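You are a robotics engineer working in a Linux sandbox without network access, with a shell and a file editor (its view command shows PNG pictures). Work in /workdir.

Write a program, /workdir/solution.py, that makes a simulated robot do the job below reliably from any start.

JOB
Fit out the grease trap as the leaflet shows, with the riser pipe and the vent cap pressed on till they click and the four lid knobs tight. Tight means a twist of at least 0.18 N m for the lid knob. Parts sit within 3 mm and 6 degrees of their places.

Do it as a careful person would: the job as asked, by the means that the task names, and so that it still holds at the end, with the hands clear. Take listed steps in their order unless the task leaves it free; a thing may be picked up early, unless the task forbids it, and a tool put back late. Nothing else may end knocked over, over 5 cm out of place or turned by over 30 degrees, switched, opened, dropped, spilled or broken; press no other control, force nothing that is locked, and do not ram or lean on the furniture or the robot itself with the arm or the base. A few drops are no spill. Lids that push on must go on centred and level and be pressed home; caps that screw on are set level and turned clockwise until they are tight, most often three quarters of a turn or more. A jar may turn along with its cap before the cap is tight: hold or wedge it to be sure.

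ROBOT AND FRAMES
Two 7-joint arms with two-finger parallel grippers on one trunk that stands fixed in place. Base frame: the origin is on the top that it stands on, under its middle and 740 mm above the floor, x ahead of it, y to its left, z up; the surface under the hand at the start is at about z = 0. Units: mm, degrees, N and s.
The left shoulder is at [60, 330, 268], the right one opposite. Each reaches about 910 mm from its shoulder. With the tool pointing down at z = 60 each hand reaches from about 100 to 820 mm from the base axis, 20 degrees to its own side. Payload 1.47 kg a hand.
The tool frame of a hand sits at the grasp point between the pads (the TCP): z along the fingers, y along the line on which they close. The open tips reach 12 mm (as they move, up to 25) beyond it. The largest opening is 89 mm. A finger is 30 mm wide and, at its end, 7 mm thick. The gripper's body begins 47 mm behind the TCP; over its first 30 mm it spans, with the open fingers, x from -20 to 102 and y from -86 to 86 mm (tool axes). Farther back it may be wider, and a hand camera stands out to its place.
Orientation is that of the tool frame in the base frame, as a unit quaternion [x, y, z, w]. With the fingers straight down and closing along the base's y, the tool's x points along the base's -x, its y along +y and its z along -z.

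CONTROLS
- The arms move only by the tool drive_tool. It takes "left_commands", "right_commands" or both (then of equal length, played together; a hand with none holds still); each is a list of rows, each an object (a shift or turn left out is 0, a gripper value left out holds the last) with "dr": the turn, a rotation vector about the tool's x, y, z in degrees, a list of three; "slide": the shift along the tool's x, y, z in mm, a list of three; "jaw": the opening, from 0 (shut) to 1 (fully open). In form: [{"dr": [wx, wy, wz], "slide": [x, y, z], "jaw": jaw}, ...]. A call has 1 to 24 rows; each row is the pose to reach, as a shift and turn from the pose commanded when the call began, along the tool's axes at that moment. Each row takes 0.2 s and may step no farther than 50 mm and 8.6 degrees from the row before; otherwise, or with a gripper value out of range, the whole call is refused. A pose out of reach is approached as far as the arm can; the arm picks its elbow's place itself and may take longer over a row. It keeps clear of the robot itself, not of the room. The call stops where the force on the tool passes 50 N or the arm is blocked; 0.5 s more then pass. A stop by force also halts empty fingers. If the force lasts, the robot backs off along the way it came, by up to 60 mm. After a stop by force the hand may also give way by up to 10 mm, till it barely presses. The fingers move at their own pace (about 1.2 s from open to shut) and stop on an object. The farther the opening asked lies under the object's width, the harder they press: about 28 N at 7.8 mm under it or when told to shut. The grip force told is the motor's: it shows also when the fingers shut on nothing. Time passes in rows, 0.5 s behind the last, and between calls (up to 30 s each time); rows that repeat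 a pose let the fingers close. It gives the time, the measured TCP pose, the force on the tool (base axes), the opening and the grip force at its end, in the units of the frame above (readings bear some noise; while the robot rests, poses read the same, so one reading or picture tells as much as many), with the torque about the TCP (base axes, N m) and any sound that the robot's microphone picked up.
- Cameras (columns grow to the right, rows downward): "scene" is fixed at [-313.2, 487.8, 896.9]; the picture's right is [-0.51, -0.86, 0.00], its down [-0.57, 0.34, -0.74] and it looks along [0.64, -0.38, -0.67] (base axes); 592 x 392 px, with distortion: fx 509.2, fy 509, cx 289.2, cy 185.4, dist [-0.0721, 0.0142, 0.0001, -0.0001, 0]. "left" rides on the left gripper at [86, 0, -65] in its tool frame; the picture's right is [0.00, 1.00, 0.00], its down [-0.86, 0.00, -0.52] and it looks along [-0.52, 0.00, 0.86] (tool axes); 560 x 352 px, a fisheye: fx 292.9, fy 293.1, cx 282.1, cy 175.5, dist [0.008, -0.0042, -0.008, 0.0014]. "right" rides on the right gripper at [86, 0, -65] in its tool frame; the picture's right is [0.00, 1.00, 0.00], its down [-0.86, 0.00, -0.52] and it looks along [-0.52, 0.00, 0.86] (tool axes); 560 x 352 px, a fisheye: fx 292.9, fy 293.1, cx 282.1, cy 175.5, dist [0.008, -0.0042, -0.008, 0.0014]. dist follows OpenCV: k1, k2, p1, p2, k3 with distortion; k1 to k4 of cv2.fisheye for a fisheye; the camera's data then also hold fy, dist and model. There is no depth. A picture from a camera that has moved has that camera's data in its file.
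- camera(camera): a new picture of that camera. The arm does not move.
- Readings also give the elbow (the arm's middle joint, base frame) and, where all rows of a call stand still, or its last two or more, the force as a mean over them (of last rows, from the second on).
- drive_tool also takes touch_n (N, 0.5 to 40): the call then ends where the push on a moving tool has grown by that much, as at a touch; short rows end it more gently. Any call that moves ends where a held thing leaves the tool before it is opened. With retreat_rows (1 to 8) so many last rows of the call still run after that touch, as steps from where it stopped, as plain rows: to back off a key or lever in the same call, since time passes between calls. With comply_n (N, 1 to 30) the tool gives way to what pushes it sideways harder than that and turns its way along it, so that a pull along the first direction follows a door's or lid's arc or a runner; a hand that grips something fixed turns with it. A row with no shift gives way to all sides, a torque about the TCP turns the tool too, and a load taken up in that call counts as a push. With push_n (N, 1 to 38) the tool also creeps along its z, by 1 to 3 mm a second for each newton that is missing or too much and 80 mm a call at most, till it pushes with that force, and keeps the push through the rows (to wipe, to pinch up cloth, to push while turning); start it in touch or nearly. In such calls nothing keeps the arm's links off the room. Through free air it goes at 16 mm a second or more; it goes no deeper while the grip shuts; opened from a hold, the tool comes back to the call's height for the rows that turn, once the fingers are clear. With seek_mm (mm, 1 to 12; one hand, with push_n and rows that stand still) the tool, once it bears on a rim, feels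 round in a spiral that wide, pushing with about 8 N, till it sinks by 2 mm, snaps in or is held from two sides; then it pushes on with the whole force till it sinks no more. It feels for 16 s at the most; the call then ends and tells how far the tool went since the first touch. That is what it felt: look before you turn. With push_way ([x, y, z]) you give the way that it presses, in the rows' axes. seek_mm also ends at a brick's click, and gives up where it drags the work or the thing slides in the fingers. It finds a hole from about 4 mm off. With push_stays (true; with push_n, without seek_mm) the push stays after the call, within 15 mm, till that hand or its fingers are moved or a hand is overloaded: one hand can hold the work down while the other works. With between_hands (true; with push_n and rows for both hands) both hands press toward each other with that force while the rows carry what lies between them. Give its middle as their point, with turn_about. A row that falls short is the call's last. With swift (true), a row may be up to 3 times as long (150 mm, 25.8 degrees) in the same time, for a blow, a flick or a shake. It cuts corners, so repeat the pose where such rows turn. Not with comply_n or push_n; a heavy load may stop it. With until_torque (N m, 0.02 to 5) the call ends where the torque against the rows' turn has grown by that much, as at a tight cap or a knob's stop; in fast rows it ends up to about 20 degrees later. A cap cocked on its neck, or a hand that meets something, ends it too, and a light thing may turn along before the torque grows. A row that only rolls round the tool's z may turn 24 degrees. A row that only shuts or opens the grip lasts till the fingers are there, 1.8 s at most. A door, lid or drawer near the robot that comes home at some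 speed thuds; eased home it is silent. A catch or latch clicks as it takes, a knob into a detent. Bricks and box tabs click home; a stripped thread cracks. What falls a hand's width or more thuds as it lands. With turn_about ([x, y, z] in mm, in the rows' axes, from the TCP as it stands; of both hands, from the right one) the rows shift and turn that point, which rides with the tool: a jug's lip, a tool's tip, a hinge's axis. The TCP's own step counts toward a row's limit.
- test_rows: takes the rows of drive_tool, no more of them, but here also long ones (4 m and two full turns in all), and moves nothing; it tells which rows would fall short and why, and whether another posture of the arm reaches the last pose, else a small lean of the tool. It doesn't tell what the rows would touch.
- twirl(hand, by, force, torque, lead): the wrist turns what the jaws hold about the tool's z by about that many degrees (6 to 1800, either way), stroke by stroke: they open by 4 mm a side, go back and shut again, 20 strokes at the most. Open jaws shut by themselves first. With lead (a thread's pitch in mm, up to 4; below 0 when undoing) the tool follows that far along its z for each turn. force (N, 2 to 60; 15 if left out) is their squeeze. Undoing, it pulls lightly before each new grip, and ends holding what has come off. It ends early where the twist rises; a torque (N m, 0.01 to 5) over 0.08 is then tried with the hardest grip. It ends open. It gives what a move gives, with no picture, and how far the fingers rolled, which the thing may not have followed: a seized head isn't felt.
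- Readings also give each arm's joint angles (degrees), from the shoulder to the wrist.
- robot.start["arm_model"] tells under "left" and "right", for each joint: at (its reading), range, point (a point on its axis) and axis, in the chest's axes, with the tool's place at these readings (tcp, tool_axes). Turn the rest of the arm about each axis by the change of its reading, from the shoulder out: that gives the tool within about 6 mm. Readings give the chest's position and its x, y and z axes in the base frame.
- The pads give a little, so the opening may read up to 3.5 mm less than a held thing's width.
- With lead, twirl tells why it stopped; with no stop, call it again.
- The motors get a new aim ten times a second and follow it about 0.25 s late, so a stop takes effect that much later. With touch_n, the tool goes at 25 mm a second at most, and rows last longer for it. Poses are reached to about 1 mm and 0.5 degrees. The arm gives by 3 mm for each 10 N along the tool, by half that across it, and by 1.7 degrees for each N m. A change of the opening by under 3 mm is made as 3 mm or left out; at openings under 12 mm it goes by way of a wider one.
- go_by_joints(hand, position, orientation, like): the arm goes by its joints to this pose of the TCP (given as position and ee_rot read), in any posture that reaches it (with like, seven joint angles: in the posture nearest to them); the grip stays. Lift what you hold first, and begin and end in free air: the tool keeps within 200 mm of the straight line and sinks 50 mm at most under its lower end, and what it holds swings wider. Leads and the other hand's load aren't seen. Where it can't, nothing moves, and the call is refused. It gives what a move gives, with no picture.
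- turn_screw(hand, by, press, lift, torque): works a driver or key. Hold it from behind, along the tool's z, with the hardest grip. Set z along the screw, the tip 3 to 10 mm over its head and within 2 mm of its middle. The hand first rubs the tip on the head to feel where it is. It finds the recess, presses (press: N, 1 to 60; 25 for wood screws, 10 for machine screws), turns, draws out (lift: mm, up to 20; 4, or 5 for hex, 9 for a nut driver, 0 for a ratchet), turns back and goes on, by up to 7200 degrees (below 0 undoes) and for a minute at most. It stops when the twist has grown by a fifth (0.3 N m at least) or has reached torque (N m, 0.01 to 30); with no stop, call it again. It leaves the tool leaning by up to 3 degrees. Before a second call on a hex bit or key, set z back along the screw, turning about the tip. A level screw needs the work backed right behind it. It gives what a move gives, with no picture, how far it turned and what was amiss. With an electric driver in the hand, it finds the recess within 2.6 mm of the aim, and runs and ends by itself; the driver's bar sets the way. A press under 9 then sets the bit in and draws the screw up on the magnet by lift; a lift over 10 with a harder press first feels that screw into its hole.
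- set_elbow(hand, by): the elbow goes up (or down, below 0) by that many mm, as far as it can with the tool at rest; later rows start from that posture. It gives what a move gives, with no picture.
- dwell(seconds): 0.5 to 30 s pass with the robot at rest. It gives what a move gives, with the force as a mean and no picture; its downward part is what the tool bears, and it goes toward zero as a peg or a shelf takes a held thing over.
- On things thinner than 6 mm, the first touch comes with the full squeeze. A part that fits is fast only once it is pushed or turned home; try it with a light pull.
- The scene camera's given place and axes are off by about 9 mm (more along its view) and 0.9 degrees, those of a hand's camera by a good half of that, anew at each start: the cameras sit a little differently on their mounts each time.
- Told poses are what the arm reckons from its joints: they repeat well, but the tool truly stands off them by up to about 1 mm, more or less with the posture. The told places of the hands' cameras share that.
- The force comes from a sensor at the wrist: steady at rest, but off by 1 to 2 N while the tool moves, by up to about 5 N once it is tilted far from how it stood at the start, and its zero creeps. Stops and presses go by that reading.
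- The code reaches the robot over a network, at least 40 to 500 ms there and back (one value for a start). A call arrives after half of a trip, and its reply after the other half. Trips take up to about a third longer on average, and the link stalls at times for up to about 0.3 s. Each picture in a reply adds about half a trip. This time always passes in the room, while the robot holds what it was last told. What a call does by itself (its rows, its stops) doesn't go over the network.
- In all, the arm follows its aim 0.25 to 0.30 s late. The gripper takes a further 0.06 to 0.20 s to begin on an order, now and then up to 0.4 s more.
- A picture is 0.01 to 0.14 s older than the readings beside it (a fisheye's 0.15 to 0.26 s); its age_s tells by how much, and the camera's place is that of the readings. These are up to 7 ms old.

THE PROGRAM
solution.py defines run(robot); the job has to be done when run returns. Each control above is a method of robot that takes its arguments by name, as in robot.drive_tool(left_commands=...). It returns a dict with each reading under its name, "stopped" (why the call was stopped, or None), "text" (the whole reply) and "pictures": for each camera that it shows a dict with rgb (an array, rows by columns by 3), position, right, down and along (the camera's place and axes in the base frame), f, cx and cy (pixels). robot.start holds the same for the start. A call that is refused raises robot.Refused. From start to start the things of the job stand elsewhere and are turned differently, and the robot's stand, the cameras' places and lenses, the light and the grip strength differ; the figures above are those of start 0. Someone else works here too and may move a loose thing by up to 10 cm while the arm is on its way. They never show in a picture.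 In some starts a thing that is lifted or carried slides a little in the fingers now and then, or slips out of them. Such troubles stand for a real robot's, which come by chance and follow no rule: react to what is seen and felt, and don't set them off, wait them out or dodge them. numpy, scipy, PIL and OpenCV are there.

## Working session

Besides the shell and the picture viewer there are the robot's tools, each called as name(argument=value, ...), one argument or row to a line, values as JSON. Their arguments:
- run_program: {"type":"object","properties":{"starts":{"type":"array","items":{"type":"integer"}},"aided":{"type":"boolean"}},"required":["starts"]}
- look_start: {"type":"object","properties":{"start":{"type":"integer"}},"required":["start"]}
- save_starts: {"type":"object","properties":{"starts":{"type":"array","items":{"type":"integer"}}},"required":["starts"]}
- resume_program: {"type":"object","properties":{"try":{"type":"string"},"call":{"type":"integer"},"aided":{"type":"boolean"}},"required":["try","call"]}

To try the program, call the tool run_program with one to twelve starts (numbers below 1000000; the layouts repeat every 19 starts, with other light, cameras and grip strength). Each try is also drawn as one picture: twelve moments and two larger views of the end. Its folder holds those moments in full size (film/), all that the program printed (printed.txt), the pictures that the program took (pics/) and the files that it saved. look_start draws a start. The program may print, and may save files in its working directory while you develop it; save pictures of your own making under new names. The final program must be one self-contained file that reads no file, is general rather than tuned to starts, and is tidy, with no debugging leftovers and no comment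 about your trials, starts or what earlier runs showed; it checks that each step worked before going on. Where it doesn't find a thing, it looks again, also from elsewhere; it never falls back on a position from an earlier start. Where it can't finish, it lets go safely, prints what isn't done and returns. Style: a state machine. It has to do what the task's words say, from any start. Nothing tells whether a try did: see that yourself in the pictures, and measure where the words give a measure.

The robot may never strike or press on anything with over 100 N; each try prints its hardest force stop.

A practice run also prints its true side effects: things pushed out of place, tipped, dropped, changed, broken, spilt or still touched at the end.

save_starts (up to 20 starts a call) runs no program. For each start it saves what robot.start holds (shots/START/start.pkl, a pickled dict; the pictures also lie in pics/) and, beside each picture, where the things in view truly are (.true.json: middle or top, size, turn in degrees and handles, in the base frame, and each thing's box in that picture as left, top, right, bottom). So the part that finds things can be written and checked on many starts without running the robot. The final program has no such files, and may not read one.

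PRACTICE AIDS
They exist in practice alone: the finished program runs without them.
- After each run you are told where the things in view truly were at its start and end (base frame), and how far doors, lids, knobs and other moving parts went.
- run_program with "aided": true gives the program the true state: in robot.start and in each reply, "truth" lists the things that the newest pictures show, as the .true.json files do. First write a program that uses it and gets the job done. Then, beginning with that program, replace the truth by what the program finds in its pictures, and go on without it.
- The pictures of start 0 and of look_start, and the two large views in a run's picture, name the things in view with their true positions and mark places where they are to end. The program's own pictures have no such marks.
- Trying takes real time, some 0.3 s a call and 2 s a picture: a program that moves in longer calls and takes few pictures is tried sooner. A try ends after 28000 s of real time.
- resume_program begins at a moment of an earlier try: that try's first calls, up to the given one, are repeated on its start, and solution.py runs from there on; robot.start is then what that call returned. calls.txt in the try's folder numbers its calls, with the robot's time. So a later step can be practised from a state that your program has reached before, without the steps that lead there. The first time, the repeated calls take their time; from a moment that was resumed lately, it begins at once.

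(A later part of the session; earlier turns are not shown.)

```bash
cd /workdir && cat src/l_eyes.py src/k_move.py src/i_hand.py
```

```text
# ---------------------------------------------------------------------------
# Looking
# ---------------------------------------------------------------------------

# Poses of the left hand (x, y, z, yaw, pitch) that show its half of the table; the right one mirrors them.
SURVEYS = (
    [(300, 120, 380, 90, 0), (450, 0, 380, 180, 0), (470, 340, 380, 180, 0), (420, 680, 380, 200, 0),
     (280, 560, 380, 90, -15), (300, 480, 380, 270, -5), (330, 100, 380, 270, -15), (300, 200, 360, 35, -20)],
    [(260, -30, 320, 180, 0), (400, 60, 340, 300, -15), (520, 260, 340, 240, -15), (520, 520, 320, 150, -15),
     (330, 720, 320, 160, -10), (160, 680, 320, 260, 0), (360, 330, 320, 140, 0), (260, 140, 320, 140, 0)],
)
LEAST_SUPPORT = 0.3
ROUND_PARTS = ("riser", "knob", "cap")


def colour_match(thing, T, views, others):
    """How much of what the views would show of the thing at T has its colour."""
    points, shares = apply(T, thing.model.paint), []
    for view in views:
        seen = points[view.sees(points, others)]
        if len(seen):
            shares.append(sample(view.share(SIGNS[thing.name][0].colour), view.project(seen)[None])[0])
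    return float(np.concatenate(shares).mean()) if shares else 0.0


def distance(thing, a, b):
    """How far the thing's farthest point lies apart in two poses, its symmetry aside."""
    if thing.name in ROUND_PARTS:
        ends = [(0, 0, 0), 2 * thing.model.middle]
        return float(np.linalg.norm(apply(a, ends) - apply(b, ends), axis=1).max())
    count = PARTS[thing.name].symmetry if thing.name in PARTS else 1
    return float(min(np.linalg.norm(apply(a @ turn(z=360 * k / count), thing.model.skin) - apply(b, thing.model.skin), axis=1).max()
                     for k in range(count)))


class Eyes:
    def __init__(self, mover):
        self.mover, self.planner, self.hands = mover, mover.planner, mover.hands
        self.scene = self.planner.scene
        self.surveys = 0

    @property
    def free_hands(self):
        return [hand for hand in self.hands if not hand.load]

    def survey(self):
        """Pictures of the whole table, from other places than the last time."""
        views = []
        for hand in sorted(self.free_hands, key=lambda hand: hand.parked):
            for x, y, z, yaw, pitch in SURVEYS[self.surveys % len(SURVEYS)]:
                tool = tool_pose((x, y * hand.arm.side, z), yaw * hand.arm.side, pitch)
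                try:
                    for posture in hand.arm.postures(tool)[:1]:
                        self.mover.go(hand, tool, posture)
                        hand.open_to(FULL_OPENING)
                        views.append(hand.look())
                except Setback as why:
                    print(f"A view was left out: {why}")
        self.surveys += 1
        return views

    def settle(self, thing, guesses, views):
        """The best fit that one of the guesses leads to, and its support; it rests as guessed unless the views object."""
        others = self.scene.solids([thing])
        views = best_views(thing.model, guesses[0], views, others, 6)
        if not views:
            return guesses[0], 0.0
        fits = match(thing.model, guesses, views, others, PLANAR)
        if thing.name in PARTS:
            loose = match(thing.model, [T for T, _ in fits[:2]], views, others, FREE)[0]
            if loose[1] > fits[0][1] + 0.1:
                return loose
        return fits[0]

    def candidates(self, thing, views, masks, region, count):
        """Poses that the thing may have in the views, as (worth, support, pose), the likeliest first."""
        found = []
        for sign in SIGNS[thing.name]:
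            for score, place in spot(sign, views, masks, BOARD_TOP / 2 * (thing.name in PARTS), region, count):
                ground = self.scene.ground(place[:3, 3]) * (thing.name in PARTS)
                place = raised(place, ground - place[2, 3])
                T, support = self.settle(thing, [place @ attitude for attitude in sign.attitudes], views)
                found.append((score * support, support, T))
        return sorted(found, key=lambda candidate: -candidate[0])

    def take_stock(self):
        """Surveys the table, calibrates the cameras and notes where everything seems to be."""
        views = self.survey()
        for hand in self.hands:
            own = [view for view in views if view.camera is hand.camera]
            if len(own) < 4:
                raise Setback(f"the {hand.name} camera has too few views")
            calibrate(hand.camera, own)
        self.scene.map_table(views)
        masks = [view.clear_pixels(STAND) for view in views]
        for name, count in STOCK.items():
            things = self.scene.named(name)
            found = self.candidates(things[0], views, masks, self.scene.table, 2 * count)
            for thing, (worth, support, T) in zip(things, found):
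                trace('stock', thing, (round(worth, 2), round(support, 2)), T=T)
                if worth > 0.1:
                    self.note(thing, T, best_views(thing.model, T, views, self.scene.solids(), 6))
                    masks = [mask * view.clear_pixels(thing.solids) for mask, view in zip(masks, views)]
        self.scene.racks = [box(10, 54, (0, 25)).moved(thing.pose) for thing in self.scene.things
                            if thing.name in SLOT_X and thing.pose is not None]

    def look_at(self, thing, count=2, farther=0.0):
        views = []
        for _ in range(4):
            hand, vantages = self.planner.vantages(thing, self.free_hands, count - len(views), farther)
            try:
                for tool, posture in vantages:
                    self.mover.go(hand, tool, posture)
                    views.append(hand.look())
                break
            except Setback as why:
                print(f"A view was left out: {why}")
        return views

    def inspect(self, thing):
        """Looks closely where the thing is thought to be, and around; tells whether it was found."""
        farther = 0.0
        for _ in range(3):
            views = self.look_at(thing, 2 + bool(farther), farther)
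            T = self.find_in(thing, views, 150 + farther) if views else None
            if T is None:
                if farther:
                    return False
                farther = 110.0
                continue
            before = thing.centre
            self.note(thing, T, views)
            if np.linalg.norm(thing.centre - before) < 35 and not farther:
                break
            farther = 0.0
        return True

    def find_in(self, thing, views, radius):
        """The thing's pose in the views, within radius of where it is thought to be, or None."""
        others = self.scene.solids([thing])
        masks = [view.clear_pixels(others) for view in views]
        near = np.linalg.norm(plane_grid(0, CELL)[..., :2] - thing.centre[:2], axis=-1) < radius
        found = self.candidates(thing, views, masks, self.scene.table & near, 2)
        T, support = self.settle(thing, [thing.pose], views)
        found.append((0.6 * support * colour_match(thing, T, views, others), support, T))
        trace('inspect', thing, [(round(w, 2), round(s, 2)) for w, s, _ in found], T=max(found, key=lambda candidate: candidate[0])[2])
        found = [(support, T) for worth, support, T in found if worth > 0.15 and support > LEAST_SUPPORT]
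        return max(found, key=lambda fit: fit[0])[1] if found else None

    def search(self, thing):
        """Looks over the whole table for the thing, and closely at each likely place."""
        for _ in SURVEYS:
            views = self.survey()
            masks = [view.clear_pixels(self.scene.solids([thing])) for view in views]
            for worth, _, T in self.candidates(thing, views, masks, self.scene.table, 4)[:4]:
                if worth > 0.06:
                    self.note(thing, T, views)
                    if self.inspect(thing):
                        return True
        return False

    def note(self, thing, T, views):
        """Takes a fitted pose into the scene; the views also tell which way round the thing lies."""
        if thing.name == "riser" or thing.model.marks:
            others = self.scene.solids([thing])
            if thing.name == "riser":
                axis, reversal, evidence = 2, END_FOR_END, socket_evidence(T, views, others)
            else:
                axis, reversal, evidence = 0, HALF_TURN, mark_evidence(thing.model, T, views, others)
            agreement = 0.0 if thing.pose is None else T[:3, axis] @ thing.pose[:3, axis]
            certainty = min(thing.certainty, 4) * np.sign(agreement) * (abs(agreement) > 0.8) + evidence
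            T, thing.certainty = T @ reversal if certainty < 0 else T, abs(certainty)
            trace('way', thing, (round(evidence, 1), round(thing.certainty, 1)), T=T)
        self.scene.put(thing, T)

    def refit(self, thing, views, freedom):
        """The thing's pose refined in the views, or None where they don't show it there."""
        others = self.scene.solids([thing])
        T, support = fit_pose(thing.model, thing.pose, views, freedom, (8, 5, 3, 2, 2), others)
        colour = colour_match(thing, T, views, others)
        trace('refit', thing, (round(support, 2), round(colour, 2), round(distance(thing, T, thing.pose), 1)), T=T)
        return T if support > LEAST_SUPPORT and colour > 0.4 else None

    def refit_tank(self, views):
        T = self.refit(self.scene.tank, views, PLANAR)
        if T is None:
            raise TankMoved("the tank is no longer where it was")
        self.scene.put(self.scene.tank, T)

    def refit_load(self, hand, view):
        """Measures how the load sits in the fingers, where it may have slid down or swung."""
        bare = View(view.camera, view.rgb, view.tool, view.opening)
        spin = 0 if hand.load.name in ROUND_PARTS else 1
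        pads = view.tool @ shift(z=12)

        def best(guesses, freedom):
            return max((fit_pose(hand.load.model, T, [bare], freedom, (7, 4, 2.5, 2), axes=view.tool[:3, :3]) for T in guesses),
                       key=lambda fit: fit[1])

        slid = best([raised(view.tool @ hand.load_pose, -drop) for drop in (0, 4, 8, 12, 16)], (1.5, 1, 5, 0, 0, spin))
        swung = best([pads @ turn(y=angle) @ inv(pads) @ slid[0] for angle in (0, -4, 4, -9, 9, -16, 16)], (5, 1, 5, spin, 5, spin))
        T, support = swung if swung[1] > slid[1] + 0.09 else slid
        trace('load', hand.load, [(round(s, 2), (np.r_[(inv(view.tool) @ P @ pose(hand.load.model.middle))[:3, 3] - (hand.load_pose @ pose(hand.load.model.middle))[:3, 3], rotvec(inv(view.tool) @ P @ inv(hand.load_pose))]).round(1).tolist()) for P, s in (slid, swung)], T=T)
        if support > LEAST_SUPPORT:
            hand.load_pose = inv(view.tool) @ T


class Mover:
    """Takes the hands through free air; only one is out at a time."""

    def __init__(self, planner):
        self.planner, self.hands = planner, planner.hands

    def go(self, hand, goal, posture):
        for other in self.hands:
            if other is not hand:
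                self.park(other)
        hand.parked = False
        self.travel(hand, goal, posture)

    def park(self, hand):
        if not hand.parked:
            self.travel(hand, hand.arm.rest_pose, REST)
            hand.parked = True

    def travel(self, hand, goal, posture):
        """Goes by the joints, and by another route where the robot refuses one."""
        hand.rise()
        for attempt in range(3):
            route = next(itertools.islice(self.planner.routes(hand, posture), attempt, None), None)
            if route and self.follow(hand, route, goal):
                return
        self.planner.refused.append((hand, goal))
        raise Setback(f"there is no clear way for the {hand.name} hand")

    @staticmethod
    def follow(hand, route, goal):
        legs = [q for a, b in zip([hand.joints, *route], route) for q in hand.arm.legs(a, b)]
        for q in legs:
            try:
                hand.swing(goal if q is legs[-1] else hand.arm.forward(q)[0][0], q)
            except hand.robot.Refused:
                trace('refused', hand, (hand.joints.round(), np.round(q)))
                return False
            if hand.stopped:
                raise Setback(f"the {hand.name} hand was stopped on its way: {hand.stopped}")
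        return True


# ---------------------------------------------------------------------------
# Driving one hand
# ---------------------------------------------------------------------------

OUT_OF_REACH = "the pose is out of reach"


class Setback(Exception):
    """A step went wrong in a way that a fresh look and a new plan may mend."""


class TankMoved(Setback):
    """The tank has to be found anew."""


class Hand:
    def __init__(self, robot, name):
        self.robot, self.name = robot, name
        self.arm = Arm(robot.start, name)
        self.camera = Camera(robot.start["pictures"][name])
        self.parked = False
        self.load = None            # the thing in the fingers
        self.load_pose = None       # its pose in the tool's frame
        self.clicks = 0             # how many clicks its calls have heard
        self.read(robot.start)
        self.aim = self.tool        # the pose last commanded, from which rows count
        self.arrival = self.tool    # the pose in free air from which it went down

    def read(self, reply):
        def reading(key):
            return np.array(reply[f"{self.name}_{key}"], float)

        self.tool = pose(reading("position"), Rotation.from_quat(reading("ee_rot")).as_matrix())
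        self.joints, self.opening = reading("joint angles"), float(reading("opening"))
        self.force, self.moment = reading("ft_force"), reading("moment")
        self.stopped = reply.get("stopped") or ""
        self.clicks += any(sound in str(reply.get("heard")) for sound in ("snap", "click"))

    @property
    def load_solids(self):
        return moved(self.load.model.solids, self.load_pose) if self.load else []

    def skin(self, step):
        return hand_skin(self.opening, step, (self.load.model, self.load_pose) if self.load else None)

    def drive(self, rows, **options):
        self.read(self.robot.drive_tool(**{f"{self.name}_commands": rows}, **options))
        if self.stopped or "push_n" in options:
            self.aim = self.tool
        else:
            self.aim = self.aim @ twist([*rows[-1].get("slide", (0, 0, 0)), *rows[-1].get("dr", (0, 0, 0))])

    def move(self, goal, step=35.0, **options):
        """Goes straight to goal; tells whether it got there."""
        for _ in range(2):
            start = self.aim
            slide, dr = (inv(start) @ goal)[:3, 3], rotvec(inv(start) @ goal)
            count = int(np.clip(np.ceil(max(np.linalg.norm(slide) / step, np.linalg.norm(dr) / 6)), 1, 24))
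            self.drive([{"slide": list(slide * k / count), "dr": list(dr * k / count)} for k in range(1, count + 1)], **options)
            if self.stopped:
                share = np.clip((inv(start) @ self.tool)[:3, 3] @ slide / (slide @ slide + 1e-9), 0, 1)
                on_line = start @ twist(share * np.r_[slide, dr])
                self.aim = on_line if self.is_at(on_line) else self.tool
                return False
            if self.is_at(goal):
                return True
            self.aim = self.tool
        self.stopped = OUT_OF_REACH
        return False

    def is_at(self, T):
        return np.linalg.norm(self.tool[:3, 3] - T[:3, 3]) < 2.5

    def push_down(self, force, rows=5, **options):
        self.drive([{}] * rows, push_n=force, push_way=list(-self.aim[2, :3]), **options)

    def swing(self, goal, posture):
        self.read(self.robot.go_by_joints(hand=self.name, position=list(goal[:3, 3]), like=list(posture),
                                          orientation=list(Rotation.from_matrix(goal[:3, :3]).as_quat())))
        self.aim = self.arrival = self.tool if self.stopped else goal

    def rise(self):
        """Goes straight up to the height at which it arrived, or as near to it as the arm can."""
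        height = self.arrival[2, 3] - self.aim[2, 3]
        if height > 3 and not self.move(raised(self.aim, height)):
            if self.stopped != OUT_OF_REACH:
                raise Setback(f"the {self.name} hand was stopped on its way up: {self.stopped}")
            self.arrival = self.tool

    def twirl(self, **options):
        """Tells whether the turning ended at the twist asked for."""
        self.read(self.robot.twirl(hand=self.name, **options))
        self.aim = self.tool
        return "torque" in self.stopped

    def open_to(self, opening):
        if abs(opening - self.opening) > 1.5 or opening == 0:
            self.drive([{"jaw": float(np.clip(opening / FULL_OPENING, 0, 1))}])

    def rest(self):
        self.read(self.robot.dwell(seconds=0.5))

    def look(self):
        self.rest()
        rgb = self.robot.camera(camera=self.name)["pictures"][self.name]["rgb"]
        return View(self.camera, rgb, self.tool, self.opening, self.load_solids)
```

```bash
cd /workdir && cat src/m_job.py
```

```text
# ---------------------------------------------------------------------------
# The job, as a state machine
# ---------------------------------------------------------------------------

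ORDER = ("riser", "inlet baffle", "outlet baffle", "basket", "lid", "knob", "cap")
TOUCH = 4.0                         # N
SNUG, FIRM = 0.3, 0.42              # N m; well over the twist asked for, since the wrist's reading is jumpy
MOST_SETBACKS = 8                   # for one part


class State(Enum):
    SURVEY = auto()
    CHOOSE = auto()
    LOCATE = auto()
    PLAN = auto()
    PICK = auto()
    SET_DOWN = auto()
    INSERT = auto()
    PRESS = auto()
    SCREW = auto()
    VERIFY = auto()
    RECOVER = auto()
    FINISH = auto()
    END = auto()


class Job:
    """Each state is a method of the same name that gives the next state."""

    def __init__(self, robot):
        self.robot = robot
        self.scene = Scene()
        self.hands = [Hand(robot, name) for name in HANDS]
        self.planner = Planner(self.scene, self.hands)
        self.mover = Mover(self.planner)
        self.eyes = Eyes(self.mover)
        self.state = State.SURVEY
        self.thing = None           # the part at work
        self.transfer = None
        self.setbacks = 0
        self.doubts = 0             # how often it was seen to sit wrong since it was put in
        self.tank_moved = False

    def run(self):
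        while self.state is not State.END:
            trace('state', self)
            try:
                self.state = getattr(self, self.state.name.lower())()
            except (Setback, self.robot.Refused) as why:
                print(f"Setback in {self.state.name}: {why}")
                self.setbacks += 1
                self.tank_moved |= isinstance(why, TankMoved)
                self.state = State.RECOVER if self.setbacks <= MOST_SETBACKS else State.FINISH

    def survey(self):
        self.eyes.take_stock()
        for thing in self.scene.things:
            if thing.pose is None and thing.name != "knob":
                self.eyes.search(thing)
        return State.CHOOSE

    def choose(self):
        self.setbacks = 0
        self.planner.refused.clear()
        to_do = [thing for name in ORDER for thing in self.scene.named(name) if not thing.done]
        if not to_do:
            return State.FINISH
        self.thing = min((thing for thing in to_do if thing.name == to_do[0].name), key=lambda thing: thing.pose is None)
        return State.LOCATE

    def locate(self):
        if self.thing.name == "lid":
            self.find(self.scene.tank)
        self.find(self.thing)
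        return State.PLAN

    def find(self, thing):
        if not (thing.pose is not None and self.eyes.inspect(thing)) and not self.eyes.search(thing):
            raise Setback(f"the {thing.name} is nowhere to be seen")

    def plan(self):
        self.transfer = self.planner.next_transfer(self.thing)
        if self.transfer is None:
            self.planner.refused.clear()
            raise Setback(f"no hand can take the {self.thing.name} as it lies")
        trace('plan', self.transfer)
        return State.PICK

    def pick(self):
        thing, hand, grip, reach = self.thing, self.transfer.hand, self.transfer.grip, self.transfer.pick
        self.planner.refused.append((hand, reach.above))
        self.mover.go(hand, reach.above, reach.posture)
        hand.open_to(reach.opening)
        top = apply(thing.pose, thing.model.skin)[:, 2].max()
        hover = top + 18 - apply(reach.tool, (0, 0, tip_depth(reach.opening)))[2]
        self.lower(hand, raised(reach.tool, hover))
        view = hand.look()
        stands = tilt(thing.pose) < 5 and thing.name in ROUND_PARTS
        T = self.eyes.refit(thing, [view], SLIDE if stands else PLANAR)
        if T is None:
            raise Setback(f"the {thing.name} is no longer where it was")
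        tool = T @ inv(thing.pose) @ reach.tool
        self.eyes.note(thing, T, [view])
        if distance(thing, thing.pose, reach.tool @ inv(grip.tool)) > 7:
            raise Setback(f"the {thing.name} lies otherwise than planned for")
        hand.move(raised(tool, hover))
        if not hand.move(tool, 10, touch_n=TOUCH) and hand.tool[2, 3] > tool[2, 3] + 2.5:
            raise Setback(f"the hand met something above the {thing.name}")
        hand.open_to(0)
        trace('gripped', hand, hand.opening)
        if abs(hand.opening - grip.width) > 4.5:
            hand.open_to(reach.opening)
            raise Setback(f"the fingers did not get the {thing.name} properly")
        hand.load, hand.load_pose = thing, inv(grip.tool)
        thing.seat, thing.clicked = None, False
        if not hand.move(raised(hand.aim, 30), 8, touch_n=18):
            self.check_load(hand)
            hand.move(tool, 10, touch_n=TOUCH)
            self.let_go(hand, reach.opening)
            raise Setback(f"the {thing.name} does not come up freely")
        self.planner.refused.pop()
        self.lift(hand)
        return State.SET_DOWN if self.transfer.seat is None else State.INSERT

    def lift(self, hand):
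        try:
            hand.rise()
        finally:
            self.check_load(hand)

    def lower(self, hand, goal):
        """Goes down to a pose in free air, ready to stop at a touch."""
        if not hand.move(goal, 20, touch_n=TOUCH + 2):
            self.check_load(hand)
            raise Setback(f"the {hand.name} hand was stopped on its way down: {hand.stopped}")

    def check_load(self, hand):
        """Notes the loss of a thing that has slipped out of the fingers."""
        if hand.load and hand.opening < self.transfer.grip.width - 6:
            thing, below = hand.load, hand.tool @ hand.load_pose
            thing.pose, thing.certainty = raised(below, -below[2, 3]), 0.0
            hand.load = None
            raise Setback(f"the {thing.name} slipped out of the fingers")

    def look_at_load(self, hand):
        view = hand.look()
        self.check_load(hand)
        self.eyes.refit_load(hand, view)
        return View(view.camera, view.rgb, view.tool, view.opening, hand.load_solids)

    def let_go(self, hand, opening):
        hand.load.pose, hand.load = hand.tool @ hand.load_pose, None
        hand.open_to(opening)
        hand.move(raised(hand.aim, 30), 10)
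        hand.rise()

    def set_down(self):
        hand, reach = self.transfer.hand, self.transfer.place
        self.mover.go(hand, reach.above, reach.posture)
        self.look_at_load(hand)
        tool = self.transfer.goal @ inv(hand.load_pose)
        self.lower(hand, raised(tool, 25))
        hand.move(raised(tool, -5), 2, touch_n=2.5)
        self.check_load(hand)
        trace('set down', hand, (hand.tool[2, 3] - tool[2, 3]).round(1))
        self.let_go(hand, reach.opening + 4)
        return State.LOCATE

    def insert(self):
        thing, hand, reach = self.thing, self.transfer.hand, self.transfer.place
        tank, part, clicks = self.scene.tank, thing.part, hand.clicks
        seat = self.transfer.seat @ turn(z=bearing(inv(tank.pose @ self.transfer.seat) @ self.transfer.goal))

        def aim():
            """The tool's pose with the load in its seat, as a fresh look gives it."""
            view = self.look_at_load(hand)
            if thing.name != "lid":
                self.eyes.refit_tank([view])
            return tank.pose @ seat @ inv(hand.load_pose)

        def short():
            return hand.tool[2, 3] - tool[2, 3]

        def feel_down():
            hand.move(raised(tool, -3), 5, touch_n=TOUCH)
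            self.check_load(hand)
            trace('inserted', hand, (short().round(1), hand.force))

        self.mover.go(hand, reach.above, reach.posture)
        tool = aim()
        hand.move(raised(tool, max(short(), part.entry + 12)))
        self.lower(hand, raised(tool, part.entry + 12))
        tool = aim()
        hand.move(raised(tool, part.entry + 5), 5, touch_n=TOUCH)
        feel_down()
        if short() > part.slack:
            tool = aim()
        if short() > max(part.slack, part.entry - 4):
            hand.move(raised(hand.aim, 5), 5)
            hand.move(raised(tool, part.entry + 4), 5, touch_n=TOUCH)
            feel_down()
        if short() > max(part.slack, part.entry - 4):
            hand.push_down(8, 3, seek_mm=4)
            trace('sought', hand, (short().round(1), hand.force))
        for _ in range(2):
            if part.slack < short() < part.entry - 2:
                hand.push_down(10, 15, comply_n=3)
                trace('eased', hand, (short().round(1), hand.force))
        self.check_load(hand)
        if short() > part.slack:
            thing.certainty = 0.0
            raise Setback(f"the {thing.name} did not go in")
        if thing.name == "riser":
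            hand.push_down(12)
            trace('pushed', hand, short().round(1))
        thing.seat, thing.clicked, self.doubts = self.transfer.seat, hand.clicks > clicks, 0
        self.let_go(hand, reach.opening)
        return self.after_seating()

    def after_seating(self):
        return {"riser": State.PRESS, "cap": State.PRESS, "knob": State.SCREW}.get(self.thing.name, State.VERIFY)

    def come_down_on(self, thing, height, openings):
        """Brings a hand to hover over a seated part; gives the hand and the pose with the tips at that height on it."""
        tank = self.scene.tank
        thing.pose = tank.pose @ thing.seat
        hand, reach = self.planner.from_above(thing, (0, 0, height), openings)
        if hand is None:
            raise Setback(f"no hand can get at the {thing.name} from above")
        self.mover.go(hand, reach.above, reach.posture)
        hand.open_to(openings[0])
        self.lower(hand, raised(reach.tool, 2 * thing.model.middle[2] - height + thing.part.slack + 14))
        view = hand.look()
        self.eyes.refit_tank([view])
        seated = thing.pose
        fits = []
        for rise in np.arange(0, thing.part.slack + 1, 4):
            thing.pose = raised(seated, rise)
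            fits.append(self.eyes.refit(thing, [view], (2, 2, 5, 0, 0, 0)))
        thing.pose = seated
        if all(T is None or np.linalg.norm(T[:2, 3] - seated[:2, 3]) > 5 for T in fits):
            thing.seat = None
            raise Setback(f"the {thing.name} is not in its place")
        tool = pose(apply(seated, (0, 0, height + tip_depth(openings[1]))), reach.tool[:3, :3])
        hand.move(raised(tool, hand.aim[2, 3] - tool[2, 3]))
        return hand, tool

    def press(self):
        thing = self.thing
        opening = 25 if thing.name == "riser" else 0
        hand, tool = self.come_down_on(thing, 2 * thing.model.middle[2], (opening, opening))
        clicks = hand.clicks
        hand.move(raised(tool, -4), 5, touch_n=TOUCH)
        trace('press touch', hand, (hand.tool[2, 3] - tool[2, 3]).round(1))
        for force in (14, 24, 32, 38, 42, 46):
            if force <= 38:
                hand.push_down(force, 6)
            else:
                hand.drive([{"slide": [0, 0, 1.2]}] * 4)
            trace('press', hand, (force, (hand.tool[2, 3] - tool[2, 3]).round(1), hand.clicks - clicks, hand.force, hand.opening))
            thing.clicked |= hand.clicks > clicks
            if thing.clicked or hand.stopped:
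                break
        hand.move(raised(hand.tool, 25), 5)
        hand.rise()
        if not thing.clicked:
            raise Setback(f"the {thing.name} did not click")
        return State.VERIFY

    def screw(self):
        thing = self.thing
        hand, tool = self.come_down_on(thing, 7, (44, 27))
        for _ in range(6):
            self.lower(hand, raised(hand.aim, tool[2, 3] + 3 - hand.aim[2, 3]))
            tight = hand.twirl(by=1800, force=20, torque=SNUG, lead=1.0)
            if hand.stopped:
                break
        trace('twirl', hand, (tight, (hand.tool[2, 3] - tool[2, 3]).round(1), hand.joints[6]))
        if tight:
            holds = [hand.twirl(by=45, force=20, torque=FIRM) for _ in range(2)]
            trace('twirl', hand, holds)
            tight = holds[-1] or hand.twirl(by=30, force=20, torque=SNUG)
        trace('twist', hand)
        hand.open_to(44)
        hand.move(raised(hand.aim, 30), 10)
        hand.rise()
        if not tight:
            self.planner.refused.append((hand, hand.arrival))
            raise Setback("the knob is not tight")
        return State.VERIFY

    def verify(self):
        thing, tank = self.thing, self.scene.tank
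        self.scene.put(tank, tank.pose)
        views = self.eyes.look_at(thing, 2 + bool(self.doubts))
        if thing.name != "lid":
            self.eyes.refit_tank(views)
        T = self.eyes.refit(thing, views, FREE)
        if T is None or not self.sits_right(T, views):
            self.doubts += 1
            if self.doubts > 1 and thing.name not in ROUND_PARTS:
                thing.seat, thing.certainty = None, 0.0
            raise Setback(f"the {thing.name} is not seen to sit right")
        thing.done = True
        if thing.name == "lid":
            self.scene.close_tank()
        return State.CHOOSE

    def sits_right(self, T, views):
        model = self.thing.model
        off = apply(T, model.middle) - self.thing.centre
        trace('verify', self.thing, (off, round(tilt(T), 1), round(mark_evidence(model, T, views, ()), 1)))
        return np.linalg.norm(off[:2]) < 5 and abs(off[2]) < 2.8 and tilt(T) < 7 and mark_evidence(model, T, views, ()) > -1

    def recover(self):
        for hand in self.hands:
            self.lift(hand)
        if self.thing is None:
            return State.SURVEY
        if self.tank_moved:
            self.find(self.scene.tank)
            self.tank_moved = False
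        if any(hand.load for hand in self.hands):
            self.transfer = self.planner.onward(self.transfer, to_seat=self.setbacks % 3 != 0) or self.transfer
            trace('plan', self.transfer)
            return State.SET_DOWN if self.transfer.seat is None else State.INSERT
        return State.LOCATE if self.thing.seat is None else self.after_seating()

    def finish(self):
        for hand, step in itertools.product(self.hands, (self.put_aside, self.put_straight_down, self.mover.park)):
            try:
                step(hand)
            except (Setback, self.robot.Refused) as why:
                print(f"Setback in {self.state.name}: {why}")
        undone = [thing.name for name in ORDER for thing in self.scene.named(name) if not thing.done]
        print("Not done: " + ", ".join(undone) if undone else "The grease trap is fitted out.")
        return State.END

    def put_aside(self, hand):
        plan = hand.load and self.planner.onward(self.transfer, to_seat=False)
        if plan:
            self.transfer = plan
            self.set_down()

    def put_straight_down(self, hand):
        if hand.load:
            hand.move(raised(hand.aim, -lowest(hand.aim, hand.skin(16))), 15, touch_n=TOUCH)
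            self.let_go(hand, hand.opening + 12)
```

```bash
cd /workdir && cat src/j_plan.py src/c_arm.py
```

```text
# ---------------------------------------------------------------------------
# Planning: grips, vantage points and routes that keep clear
# ---------------------------------------------------------------------------

CRUISE = (185.0, 160.0, 142.0)      # heights at which the hand's or its load's lowest point travels
LINK_RADIUS = 56.0
LEAST_GAP = 2.5
MOST_STRAIN = 6.5
# The room that the robot keeps free around its own stand.
KEPT_FREE = [cylinder(64, (0, 230), 60, y) for y in (-330, 330)] + [cylinder(63, (0, 100)), box((-115, 90), 45, (65, 125))]


@lru_cache(maxsize=None)
def gripper_skin(opening, step):
    return skin(fingers(opening) + PALM, step)


def hand_skin(opening, step, load=None):
    """Points on the gripper and on its load, a pair of a model and its pose in the tool's frame."""
    points = gripper_skin(round(opening), step)
    return points if load is None else np.vstack([points, apply(load[1], load[0].skin)])


def lowest(tool, points):
    return (points @ tool[2, :3]).min() + tool[2, 3]


def forearm(joint_points):
    """Points along the arm from the elbow to the flange."""
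    elbow, wrist, flange = (joint_points[..., k, :] for k in (3, 4, 6))
    return np.concatenate([np.linspace(elbow, wrist, 7), np.linspace(wrist, flange, 4)])


@dataclass
class Reach:
    """A tool pose near the work, with the pose straight above it at which the hand arrives."""
    tool: np.ndarray
    above: np.ndarray
    posture: np.ndarray
    opening: float
    cost: float


@dataclass
class Transfer:
    hand: "Hand"
    grip: Grip
    pick: Reach
    place: Reach
    seat: np.ndarray = None         # None where the part is only set down, to be taken anew

    @property
    def goal(self):
        return self.place.tool @ inv(self.grip.tool)

    @property
    def cost(self):
        return self.grip.cost + self.pick.cost + self.place.cost + 0.5 * self.hand.parked


class Planner:
    def __init__(self, scene, hands):
        self.scene, self.hands = scene, hands
        self.refused = []           # pairs of a hand and a pose that it would not go to

    def obstacles(self, hand, without=(), idle_parked=True):
        other, = (other for other in self.hands if other is not hand)
        q = REST if idle_parked else other.joints
        tool, points, _ = (values[0] for values in other.arm.forward(q))
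        links = [rod(points[a], points[b], LINK_RADIUS + 12) for a, b in ((0, 3), (3, 4))]
        links += [rod(points[4], apply(tool, (0, 0, 25)), 110), cylinder(LINK_RADIUS + 12, (170, 420), *points[0, :2])]
        return self.scene.obstacles(without) + KEPT_FREE + links

    def was_refused(self, hand, T):
        near = [other for who, other in self.refused if who is hand and np.linalg.norm(T[:3, 3] - other[:3, 3]) < 50]
        return len(near) > 2 or any(np.linalg.norm(rotvec(inv(T) @ other)) < 35 for other in near)

    def posture(self, hand, q, poses, obstacles):
        """The posture in which the arm ends when it goes from q through the poses, and the strain on the way."""
        path = [q]
        for T in poses:
            (q,), (reached,) = hand.arm.solve(T, q)
            if not reached or not hand.arm.allowed(q):
                return None, np.inf
            path.append(q)
        links = forearm(hand.arm.forward(np.array(path))[1])
        if min(clearance(links, obstacles, 99), links[..., 2].min()) < LINK_RADIUS + 8:
            return None, np.inf
        return q, max(hand.arm.strain(step) for step in path)

    def gap(self, tool, openings, obstacles):
        """The gripper's least distance from the obstacles on its way straight down to tool."""
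        points = apply(tool, np.vstack([hand_skin(opening, 8) for opening in openings]))
        is_tip = (points - tool[:3, 3]) @ tool[:3, 2] > -20
        tips, body = (min(part[:, 2].min(), clearance(part, self.scene.boards, 30)) for part in (points[is_tip], points[~is_tip]))
        gap = min(clearance(points, obstacles, 20), 3 * tips - 1.5, body - 4)
        if gap > 0:
            coarse = apply(tool, hand_skin(openings[0], 16))
            gap = clearance(np.array([coarse + z * UP for z in (25, 55, 95, 140)]), obstacles, gap)
        return gap

    def best_reach(self, hand, tools, openings, obstacles, load=None):
        """The easiest of the tool poses to come straight down to, or None.

        openings lists the choices, the best first, as pairs of the opening on the way and the one that holds."""
        options = []
        for tool in tools:
            wrist = apply(tool, (0, 0, -246)) - hand.arm.shoulder
            if tool[2, 2] > 0.1 or abs(tool[2, 1]) > 0.3 or np.linalg.norm(wrist) > 730:
                continue
            for rank, choice in enumerate(openings):
                gap = self.gap(tool, choice, obstacles)
                if gap > LEAST_GAP:
                    twisted = abs(wrap(bearing(tool) - heading(wrist)))
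                    x, y, _ = apply(tool, NOMINAL_MOUNT[:3, 3])
                    crowded = ramp(np.hypot(x - hand.arm.shoulder[0], abs(y) - abs(hand.arm.shoulder[1])), 220, 140)
                    options.append((2 * rank + 14 / gap + 8 * abs(tool[2, 1]) + 3 * crowded, twisted / 200, tool, choice))
                    break
        found = []
        for cost, twisted, tool, choice in sorted(options, key=lambda option: option[0] + option[1]):
            if len(found) > 5 or any(reach.cost < cost + twisted + 0.3 for reach in found):
                break
            bottom = lowest(tool, hand_skin(choice[1], 16, load))
            heights = [raised(tool, max(cruise - bottom, 45)) for cruise in CRUISE]
            for low in hand.arm.postures(tool)[:3]:
                for level, above in enumerate(heights):
                    posture, strain = self.posture(hand, low, [above], obstacles)
                    if strain < MOST_STRAIN and not self.was_refused(hand, above):
                        found.append(Reach(tool, above, posture, choice[0], cost + twisted + strain + level))
                        break
        return min(found, key=lambda reach: reach.cost, default=None)

    def hold(self, hand, thing, grip, poses, margins):
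        """The best reach that holds the thing by grip at one of the poses, or None."""
        count = thing.part.symmetry
        tools = [levelled(thing, T) @ turn(z=360 * k / count) @ grip.tool for T in poses for k in range(count)]
        return self.best_reach(hand, tools, [(grip.width + margin, grip.width) for margin in margins],
                               self.obstacles(hand, [thing]), (thing.model, inv(grip.tool)))

    def transfer(self, thing, start, goals, leans=180, picks=None):
        """The easiest way for one hand to bring the thing from start to one of the goals, or None."""
        picks = {} if picks is None else picks
        best = None
        for grip in sorted(thing.part.grips, key=lambda grip: grip.cost):
            if abs(grip.lean) > leans or (best and best.cost < grip.cost + 2.5):
                break
            if not any(abs(wrap(tilt(goal) + sign * grip.lean)) <= 95 for goal in goals for sign in (-1, 1)):
                continue
            for hand in self.hands:
                if (hand, grip) not in picks:
                    picks[hand, grip] = self.hold(hand, thing, grip, [start], (19, 9))
                place = picks[hand, grip] and self.hold(hand, thing, grip, goals, (11, 7))
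                if place:
                    option = Transfer(hand, grip, picks[hand, grip], place)
                    best = option if best is None or option.cost < best.cost else best
        return best

    def seat_poses(self, thing):
        return [self.scene.tank.pose @ raised(seat, thing.part.slack / 2) for seat in self.scene.free_seats(thing)]

    def seated(self, thing, plan):
        """The plan with the seat noted that it leads to."""
        goal = apply(inv(self.scene.tank.pose), plan.goal[:3, 3])
        return replace(plan, seat=min(thing.part.seats, key=lambda seat: np.linalg.norm(seat[:3, 3] - goal)))

    def onward(self, plan, to_seat):
        """The plan made anew for the load as it now sits in the fingers: to a seat, or else to a free spot."""
        hand, thing = plan.hand, plan.hand.load
        grip = replace(plan.grip, tool=inv(hand.load_pose))
        place = to_seat and self.hold(hand, thing, grip, self.seat_poses(thing), (11, 7))
        if place:
            return self.seated(thing, replace(plan, grip=grip, place=place))
        taken = plan.pick.tool @ inv(plan.grip.tool)
        spots = [pose(spot) for spot in self.scene.free_spots(thing)]
        yaws = [0] if thing.part.symmetry == ROUND else [0, 45, 90, 135]
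        for goals in ([spot @ turn(z=yaw) for spot in spots[:6] for yaw in yaws], [taken]):
            place = self.hold(hand, thing, grip, goals, (11, 7))
            if place:
                return replace(plan, grip=grip, place=place, seat=None)
        return None

    def next_transfer(self, thing):
        """A transfer to the thing's seat, or else to a free spot from which it can go on."""
        seats, picks = self.seat_poses(thing), {}
        leans = 15 if thing.name == "riser" else 90
        plan = self.transfer(thing, thing.pose, seats, leans, picks)
        if plan:
            return self.seated(thing, plan)
        spots = [pose(spot) for spot in self.scene.free_spots(thing)]
        yaws = [0] if thing.part.symmetry == ROUND else [0, 45, 90, 135]
        plans = []
        for spot, yaw in itertools.product(spots, yaws):
            standing = spot @ turn(z=yaw)
            plan = self.transfer(thing, thing.pose, [standing], picks=picks)
            if plan and self.transfer(thing, standing, seats, leans):
                plans.append(plan)
            if len(plans) == 3:
                break
        if plans:
            return min(plans, key=lambda plan: plan.cost)
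        radius = thing.model.skin[:, 0].max()
        for spot, yaw in itertools.product(spots if thing.part.symmetry == ROUND else [], range(0, 360, 90)):
            lying = spot @ turn(z=yaw) @ on_side(2 * thing.model.middle[2], radius)
            plan = self.transfer(thing, thing.pose, [lying], picks=picks)
            if plan and (self.transfer(thing, lying, seats, leans) or self.transfer(thing, lying, [spot])):
                return plan
        return None

    def from_above(self, thing, point, openings):
        """A hand and a reach that bring the finger tips straight down on a point of a seated thing."""
        tip = apply(thing.pose, point) + tip_depth(openings[1]) * UP
        tools = [tool_pose(tip, bearing(self.scene.tank.pose) + yaw) for yaw in range(0, 360, 15)]
        options = [(hand, self.best_reach(hand, tools, [openings], self.obstacles(hand, [thing]))) for hand in self.hands]
        return min((option for option in options if option[1]), default=(None, None),
                   key=lambda option: option[1].cost + 1.5 * option[0].parked)

    def vantages(self, thing, hands, count, farther=0.0):
        """One of the hands, and poses for it with their postures, that show the thing well from several sides."""
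        size = np.linalg.norm(thing.model.skin - thing.model.middle, axis=1).max()
        others, choices = self.scene.solids([thing]), []
        for hand in hands:
            points, obstacles = hand.skin(16), self.obstacles(hand)
            options = []
            for yaw, pitch in itertools.product(range(0, 360, 30), (0, 18, -18)):
                tool = tool_pose((0, 0, 0), yaw, pitch)
                eye = tool @ hand.camera.mount
                way = eye[:3, :3] @ unit((0, -0.12, 1))
                needed = (CRUISE[-1] + 8 - lowest(tool, points) + eye[2, 3] - thing.centre[2]) / -way[2]
                tool[:3, 3] = thing.centre - way * (max(needed, 130 + 1.1 * size) + farther) - eye[:3, 3]
                if np.linalg.norm(apply(tool, (0, 0, -246)) - hand.arm.shoulder) < 720 and not self.was_refused(hand, tool):
                    view = View(hand.camera, None, tool, hand.opening)
                    worth = view_worth(thing.model, thing.pose, view, others)
                    options.append((worth * (1 if pitch == 0 else 0.8), tool, view.eye[:3, 3]))
            chosen = []
            for worth, tool, eye in sorted(options, key=lambda option: -option[0]):
                if worth == 0 or len(chosen) == count:
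                    break
                if all(angle_between(eye - thing.centre, other[3] - thing.centre) > 33 for other in chosen):
                    if clearance(apply(tool, points), obstacles, 30) > 25:
                        chosen += [(worth, tool, q, eye) for q in hand.arm.postures(tool)[:1]
                                   if self.posture(hand, q, [], obstacles)[1] < 2.5]
            choices.append((sum(option[0] for option in chosen) * (0.8 if hand.parked else 1), hand, chosen))
        _, hand, chosen = max(choices, key=lambda choice: choice[0])
        return hand, [option[1:3] for option in chosen]

    def routes(self, hand, goal):
        """Lists of postures that lead to the posture goal with the arm, the hand and its load clear."""
        obstacles = self.obstacles(hand, [hand.load], idle_parked=False)
        points = hand.skin(24)

        def room(postures):
            tools, joints, _ = hand.arm.forward(postures)
            least = clearance(forearm(joints), obstacles, LINK_RADIUS + 30) - LINK_RADIUS
            for tool in tools:
                least = min(clearance(apply(tool, points), obstacles, least), lowest(tool, points) - CRUISE[-1] + 30)
            return least

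        def is_clear(a, b):
            return room(np.linspace(a, b, int(np.abs(b - a).max() / 3) + 2)) > needed

        start = hand.joints
        needed = min(22, room([start]) - 4, room([goal]) - 4)
        if is_clear(start, goal):
            yield [goal]
        vias = sorted(hand.arm.waypoints(start, goal), key=lambda q: np.abs(q - start).sum() + np.abs(q - goal).sum())
        vias = [q for q in vias if room([q]) > needed][:30]
        onward = []
        for via in vias:
            if is_clear(via, goal):
                if is_clear(start, via):
                    yield [via, goal]
                onward.append(via)
        for first in (via for via in vias if is_clear(start, via)):
            for second in onward:
                if is_clear(first, second):
                    yield [first, second, goal]


def levelled(thing, T):
    """A round thing's pose, rolled about its axis so that its y is level."""
    if thing.part.symmetry != ROUND or abs(T[2, 2]) > 0.999:
        return T
    y = unit(np.cross(UP, T[:3, 2]))
    return pose(T[:3, 3], np.column_stack([np.cross(y, T[:3, 2]), y, T[:3, 2]]))


# ---------------------------------------------------------------------------
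# Arm kinematics
# ---------------------------------------------------------------------------

# Out to the side, with the shoulder's housing turned away from the work.
REST = np.array([-150.0, 15, 60, 75, 10, 95, 0])


class Arm:
    """Forward and inverse kinematics of one arm, for many postures at once."""

    JOINT_MARGIN = np.array([5, 5, 5, 7, 3, 5, 8])

    def __init__(self, start, hand):
        model = start["arm_model"][hand]
        chest = pose(start["chest position"], np.array(start["chest axes"]).T)
        self.side = 1 if hand == "left" else -1
        self.reference = np.array(model["at"])
        self.low, self.high = np.array(model["range"]).T
        self.points = apply(chest, model["point"])
        self.axes = unit(np.array(model["axis"]) @ chest[:3, :3].T)
        self.tool = chest @ pose(model["tcp"], Rotation.from_matrix(np.array(model["tool_axes"]).T).as_matrix())
        self.shoulder = self.points[0]
        self.cross = np.array([np.cross(np.eye(3), axis) for axis in self.axes])
        self.rest_pose = self.forward(REST)[0][0]

    def forward(self, q):
        """Tool poses, joint points and joint axes for the postures in the rows of q."""
        q = np.atleast_2d(q)
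        angle = np.radians(q - self.reference)[..., None, None]
        steps = np.eye(3) + np.sin(angle) * self.cross + (1 - np.cos(angle)) * (self.cross @ self.cross)
        R, t = np.tile(np.eye(3), (len(q), 1, 1)), np.zeros((len(q), 3))
        points, axes = np.empty((len(q), 7, 3)), np.empty((len(q), 7, 3))
        for j in range(7):
            points[:, j], axes[:, j] = R @ self.points[j] + t, R @ self.axes[j]
            R = R @ steps[:, j]
            t = points[:, j] - R @ self.points[j]
        T = np.tile(np.eye(4), (len(q), 1, 1))
        T[:, :3, :3], T[:, :3, 3] = R, t
        return T @ self.tool, points, axes

    def solve(self, goal, seeds, rounds=40):
        """The postures for goal that the seeds lead to; the upper arm's roll stays as seeded."""
        q = np.array(np.atleast_2d(seeds), float)
        for _ in range(rounds):
            T, points, axes = self.forward(q)
            spin = Rotation.from_matrix(goal[:3, :3] @ T[:, :3, :3].transpose(0, 2, 1)).as_rotvec()
            error = np.hstack([goal[:3, 3] - T[:, :3, 3], 300 * spin])
            if np.abs(error).max() < 0.2:
                break
            J = np.concatenate([np.cross(axes, T[:, None, :3, 3] - points), 300 * axes], axis=2)
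            J[:, 2] = 0
            step = np.degrees(J @ np.linalg.solve(J.transpose(0, 2, 1) @ J + 100 * np.eye(6), error[..., None]))[..., 0]
            q += step / np.maximum(1, np.abs(step).max(axis=1, keepdims=True) / 30)
        return q, np.abs(error).max(axis=1) < 1

    def allowed(self, q):
        """Within the joints' ranges, and with the wrist not flipped over."""
        inside = (q > self.low + self.JOINT_MARGIN) & (q < self.high - self.JOINT_MARGIN)
        return np.all(inside, axis=-1) & (np.abs(q[..., 4]) < 118) & (q[..., 5] > -45)

    def postures(self, goal):
        """Elbow-up postures that reach goal, the most relaxed first."""
        wrist = goal[:3, 3] - 246 * goal[:3, 2] - self.shoulder
        base = -self.side * heading(wrist)
        seeds = [[base - roll, -10, roll, 120, twist5, twist6, 0]
                 for roll in (0, -30, 30, -60, 60) for twist5, twist6 in ((0, 65), (80, 40), (-80, 40), (0, -20))]
        q, reached = self.solve(goal, seeds)
        q = wrap(q[reached])
        q = q[self.allowed(q)]
        found = []
        for candidate in sorted(q, key=self.strain):
            if all(np.abs(candidate - other).max() > 5 for other in found):
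                found.append(candidate)
        return found

    def legs(self, start, goal):
        """Splits a move by the joints until the tool stays near a straight line on each part."""
        path = self.forward(np.linspace(start, goal, 9))[0][:, :3, 3]
        bulge = np.linalg.norm(path - np.linspace(path[0], path[-1], 9), axis=1).max()
        if bulge < 130 and path[:, 2].min() > min(path[0, 2], path[-1, 2]) - 30:
            return [goal]
        middle = (start + goal) / 2
        return self.legs(start, middle) + self.legs(middle, goal)

    def waypoints(self, start, goal):
        """Postures with the hand held high, between and beside two others."""
        found = []
        for share, swing, (shoulder, elbow) in itertools.product(
                (0, 0.25, 0.5, 0.75, 1), (0, -25, 25), ((-25, 115), (-10, 95), (-35, 130), (5, 70), (-20, 90))):
            q = start + share * (goal - start)
            found.append([q[0] + swing + q[2], shoulder, 0, elbow, 0, 180 - shoulder - elbow, q[6]])
            if abs(q[4]) > 30:
                found.append([q[0] + swing, shoulder, q[2], elbow, *q[4:]])
        found = np.array(found)
        return found[self.allowed(found)]

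    @staticmethod
    def strain(q):
        """How far a posture is from an easy one: turned back, stretched, folded, or with the wrist near a stop."""
        return (max(0, q[0] - 85) / 4 + abs(q[2]) / 35 + max(0, 55 - q[3]) / 10 + max(0, q[3] - 158) / 4 + abs(q[4]) / 90
                + max(0, 20 - abs(q[5])) / 8 + max(0, abs(q[6]) - 140) / 20)
```

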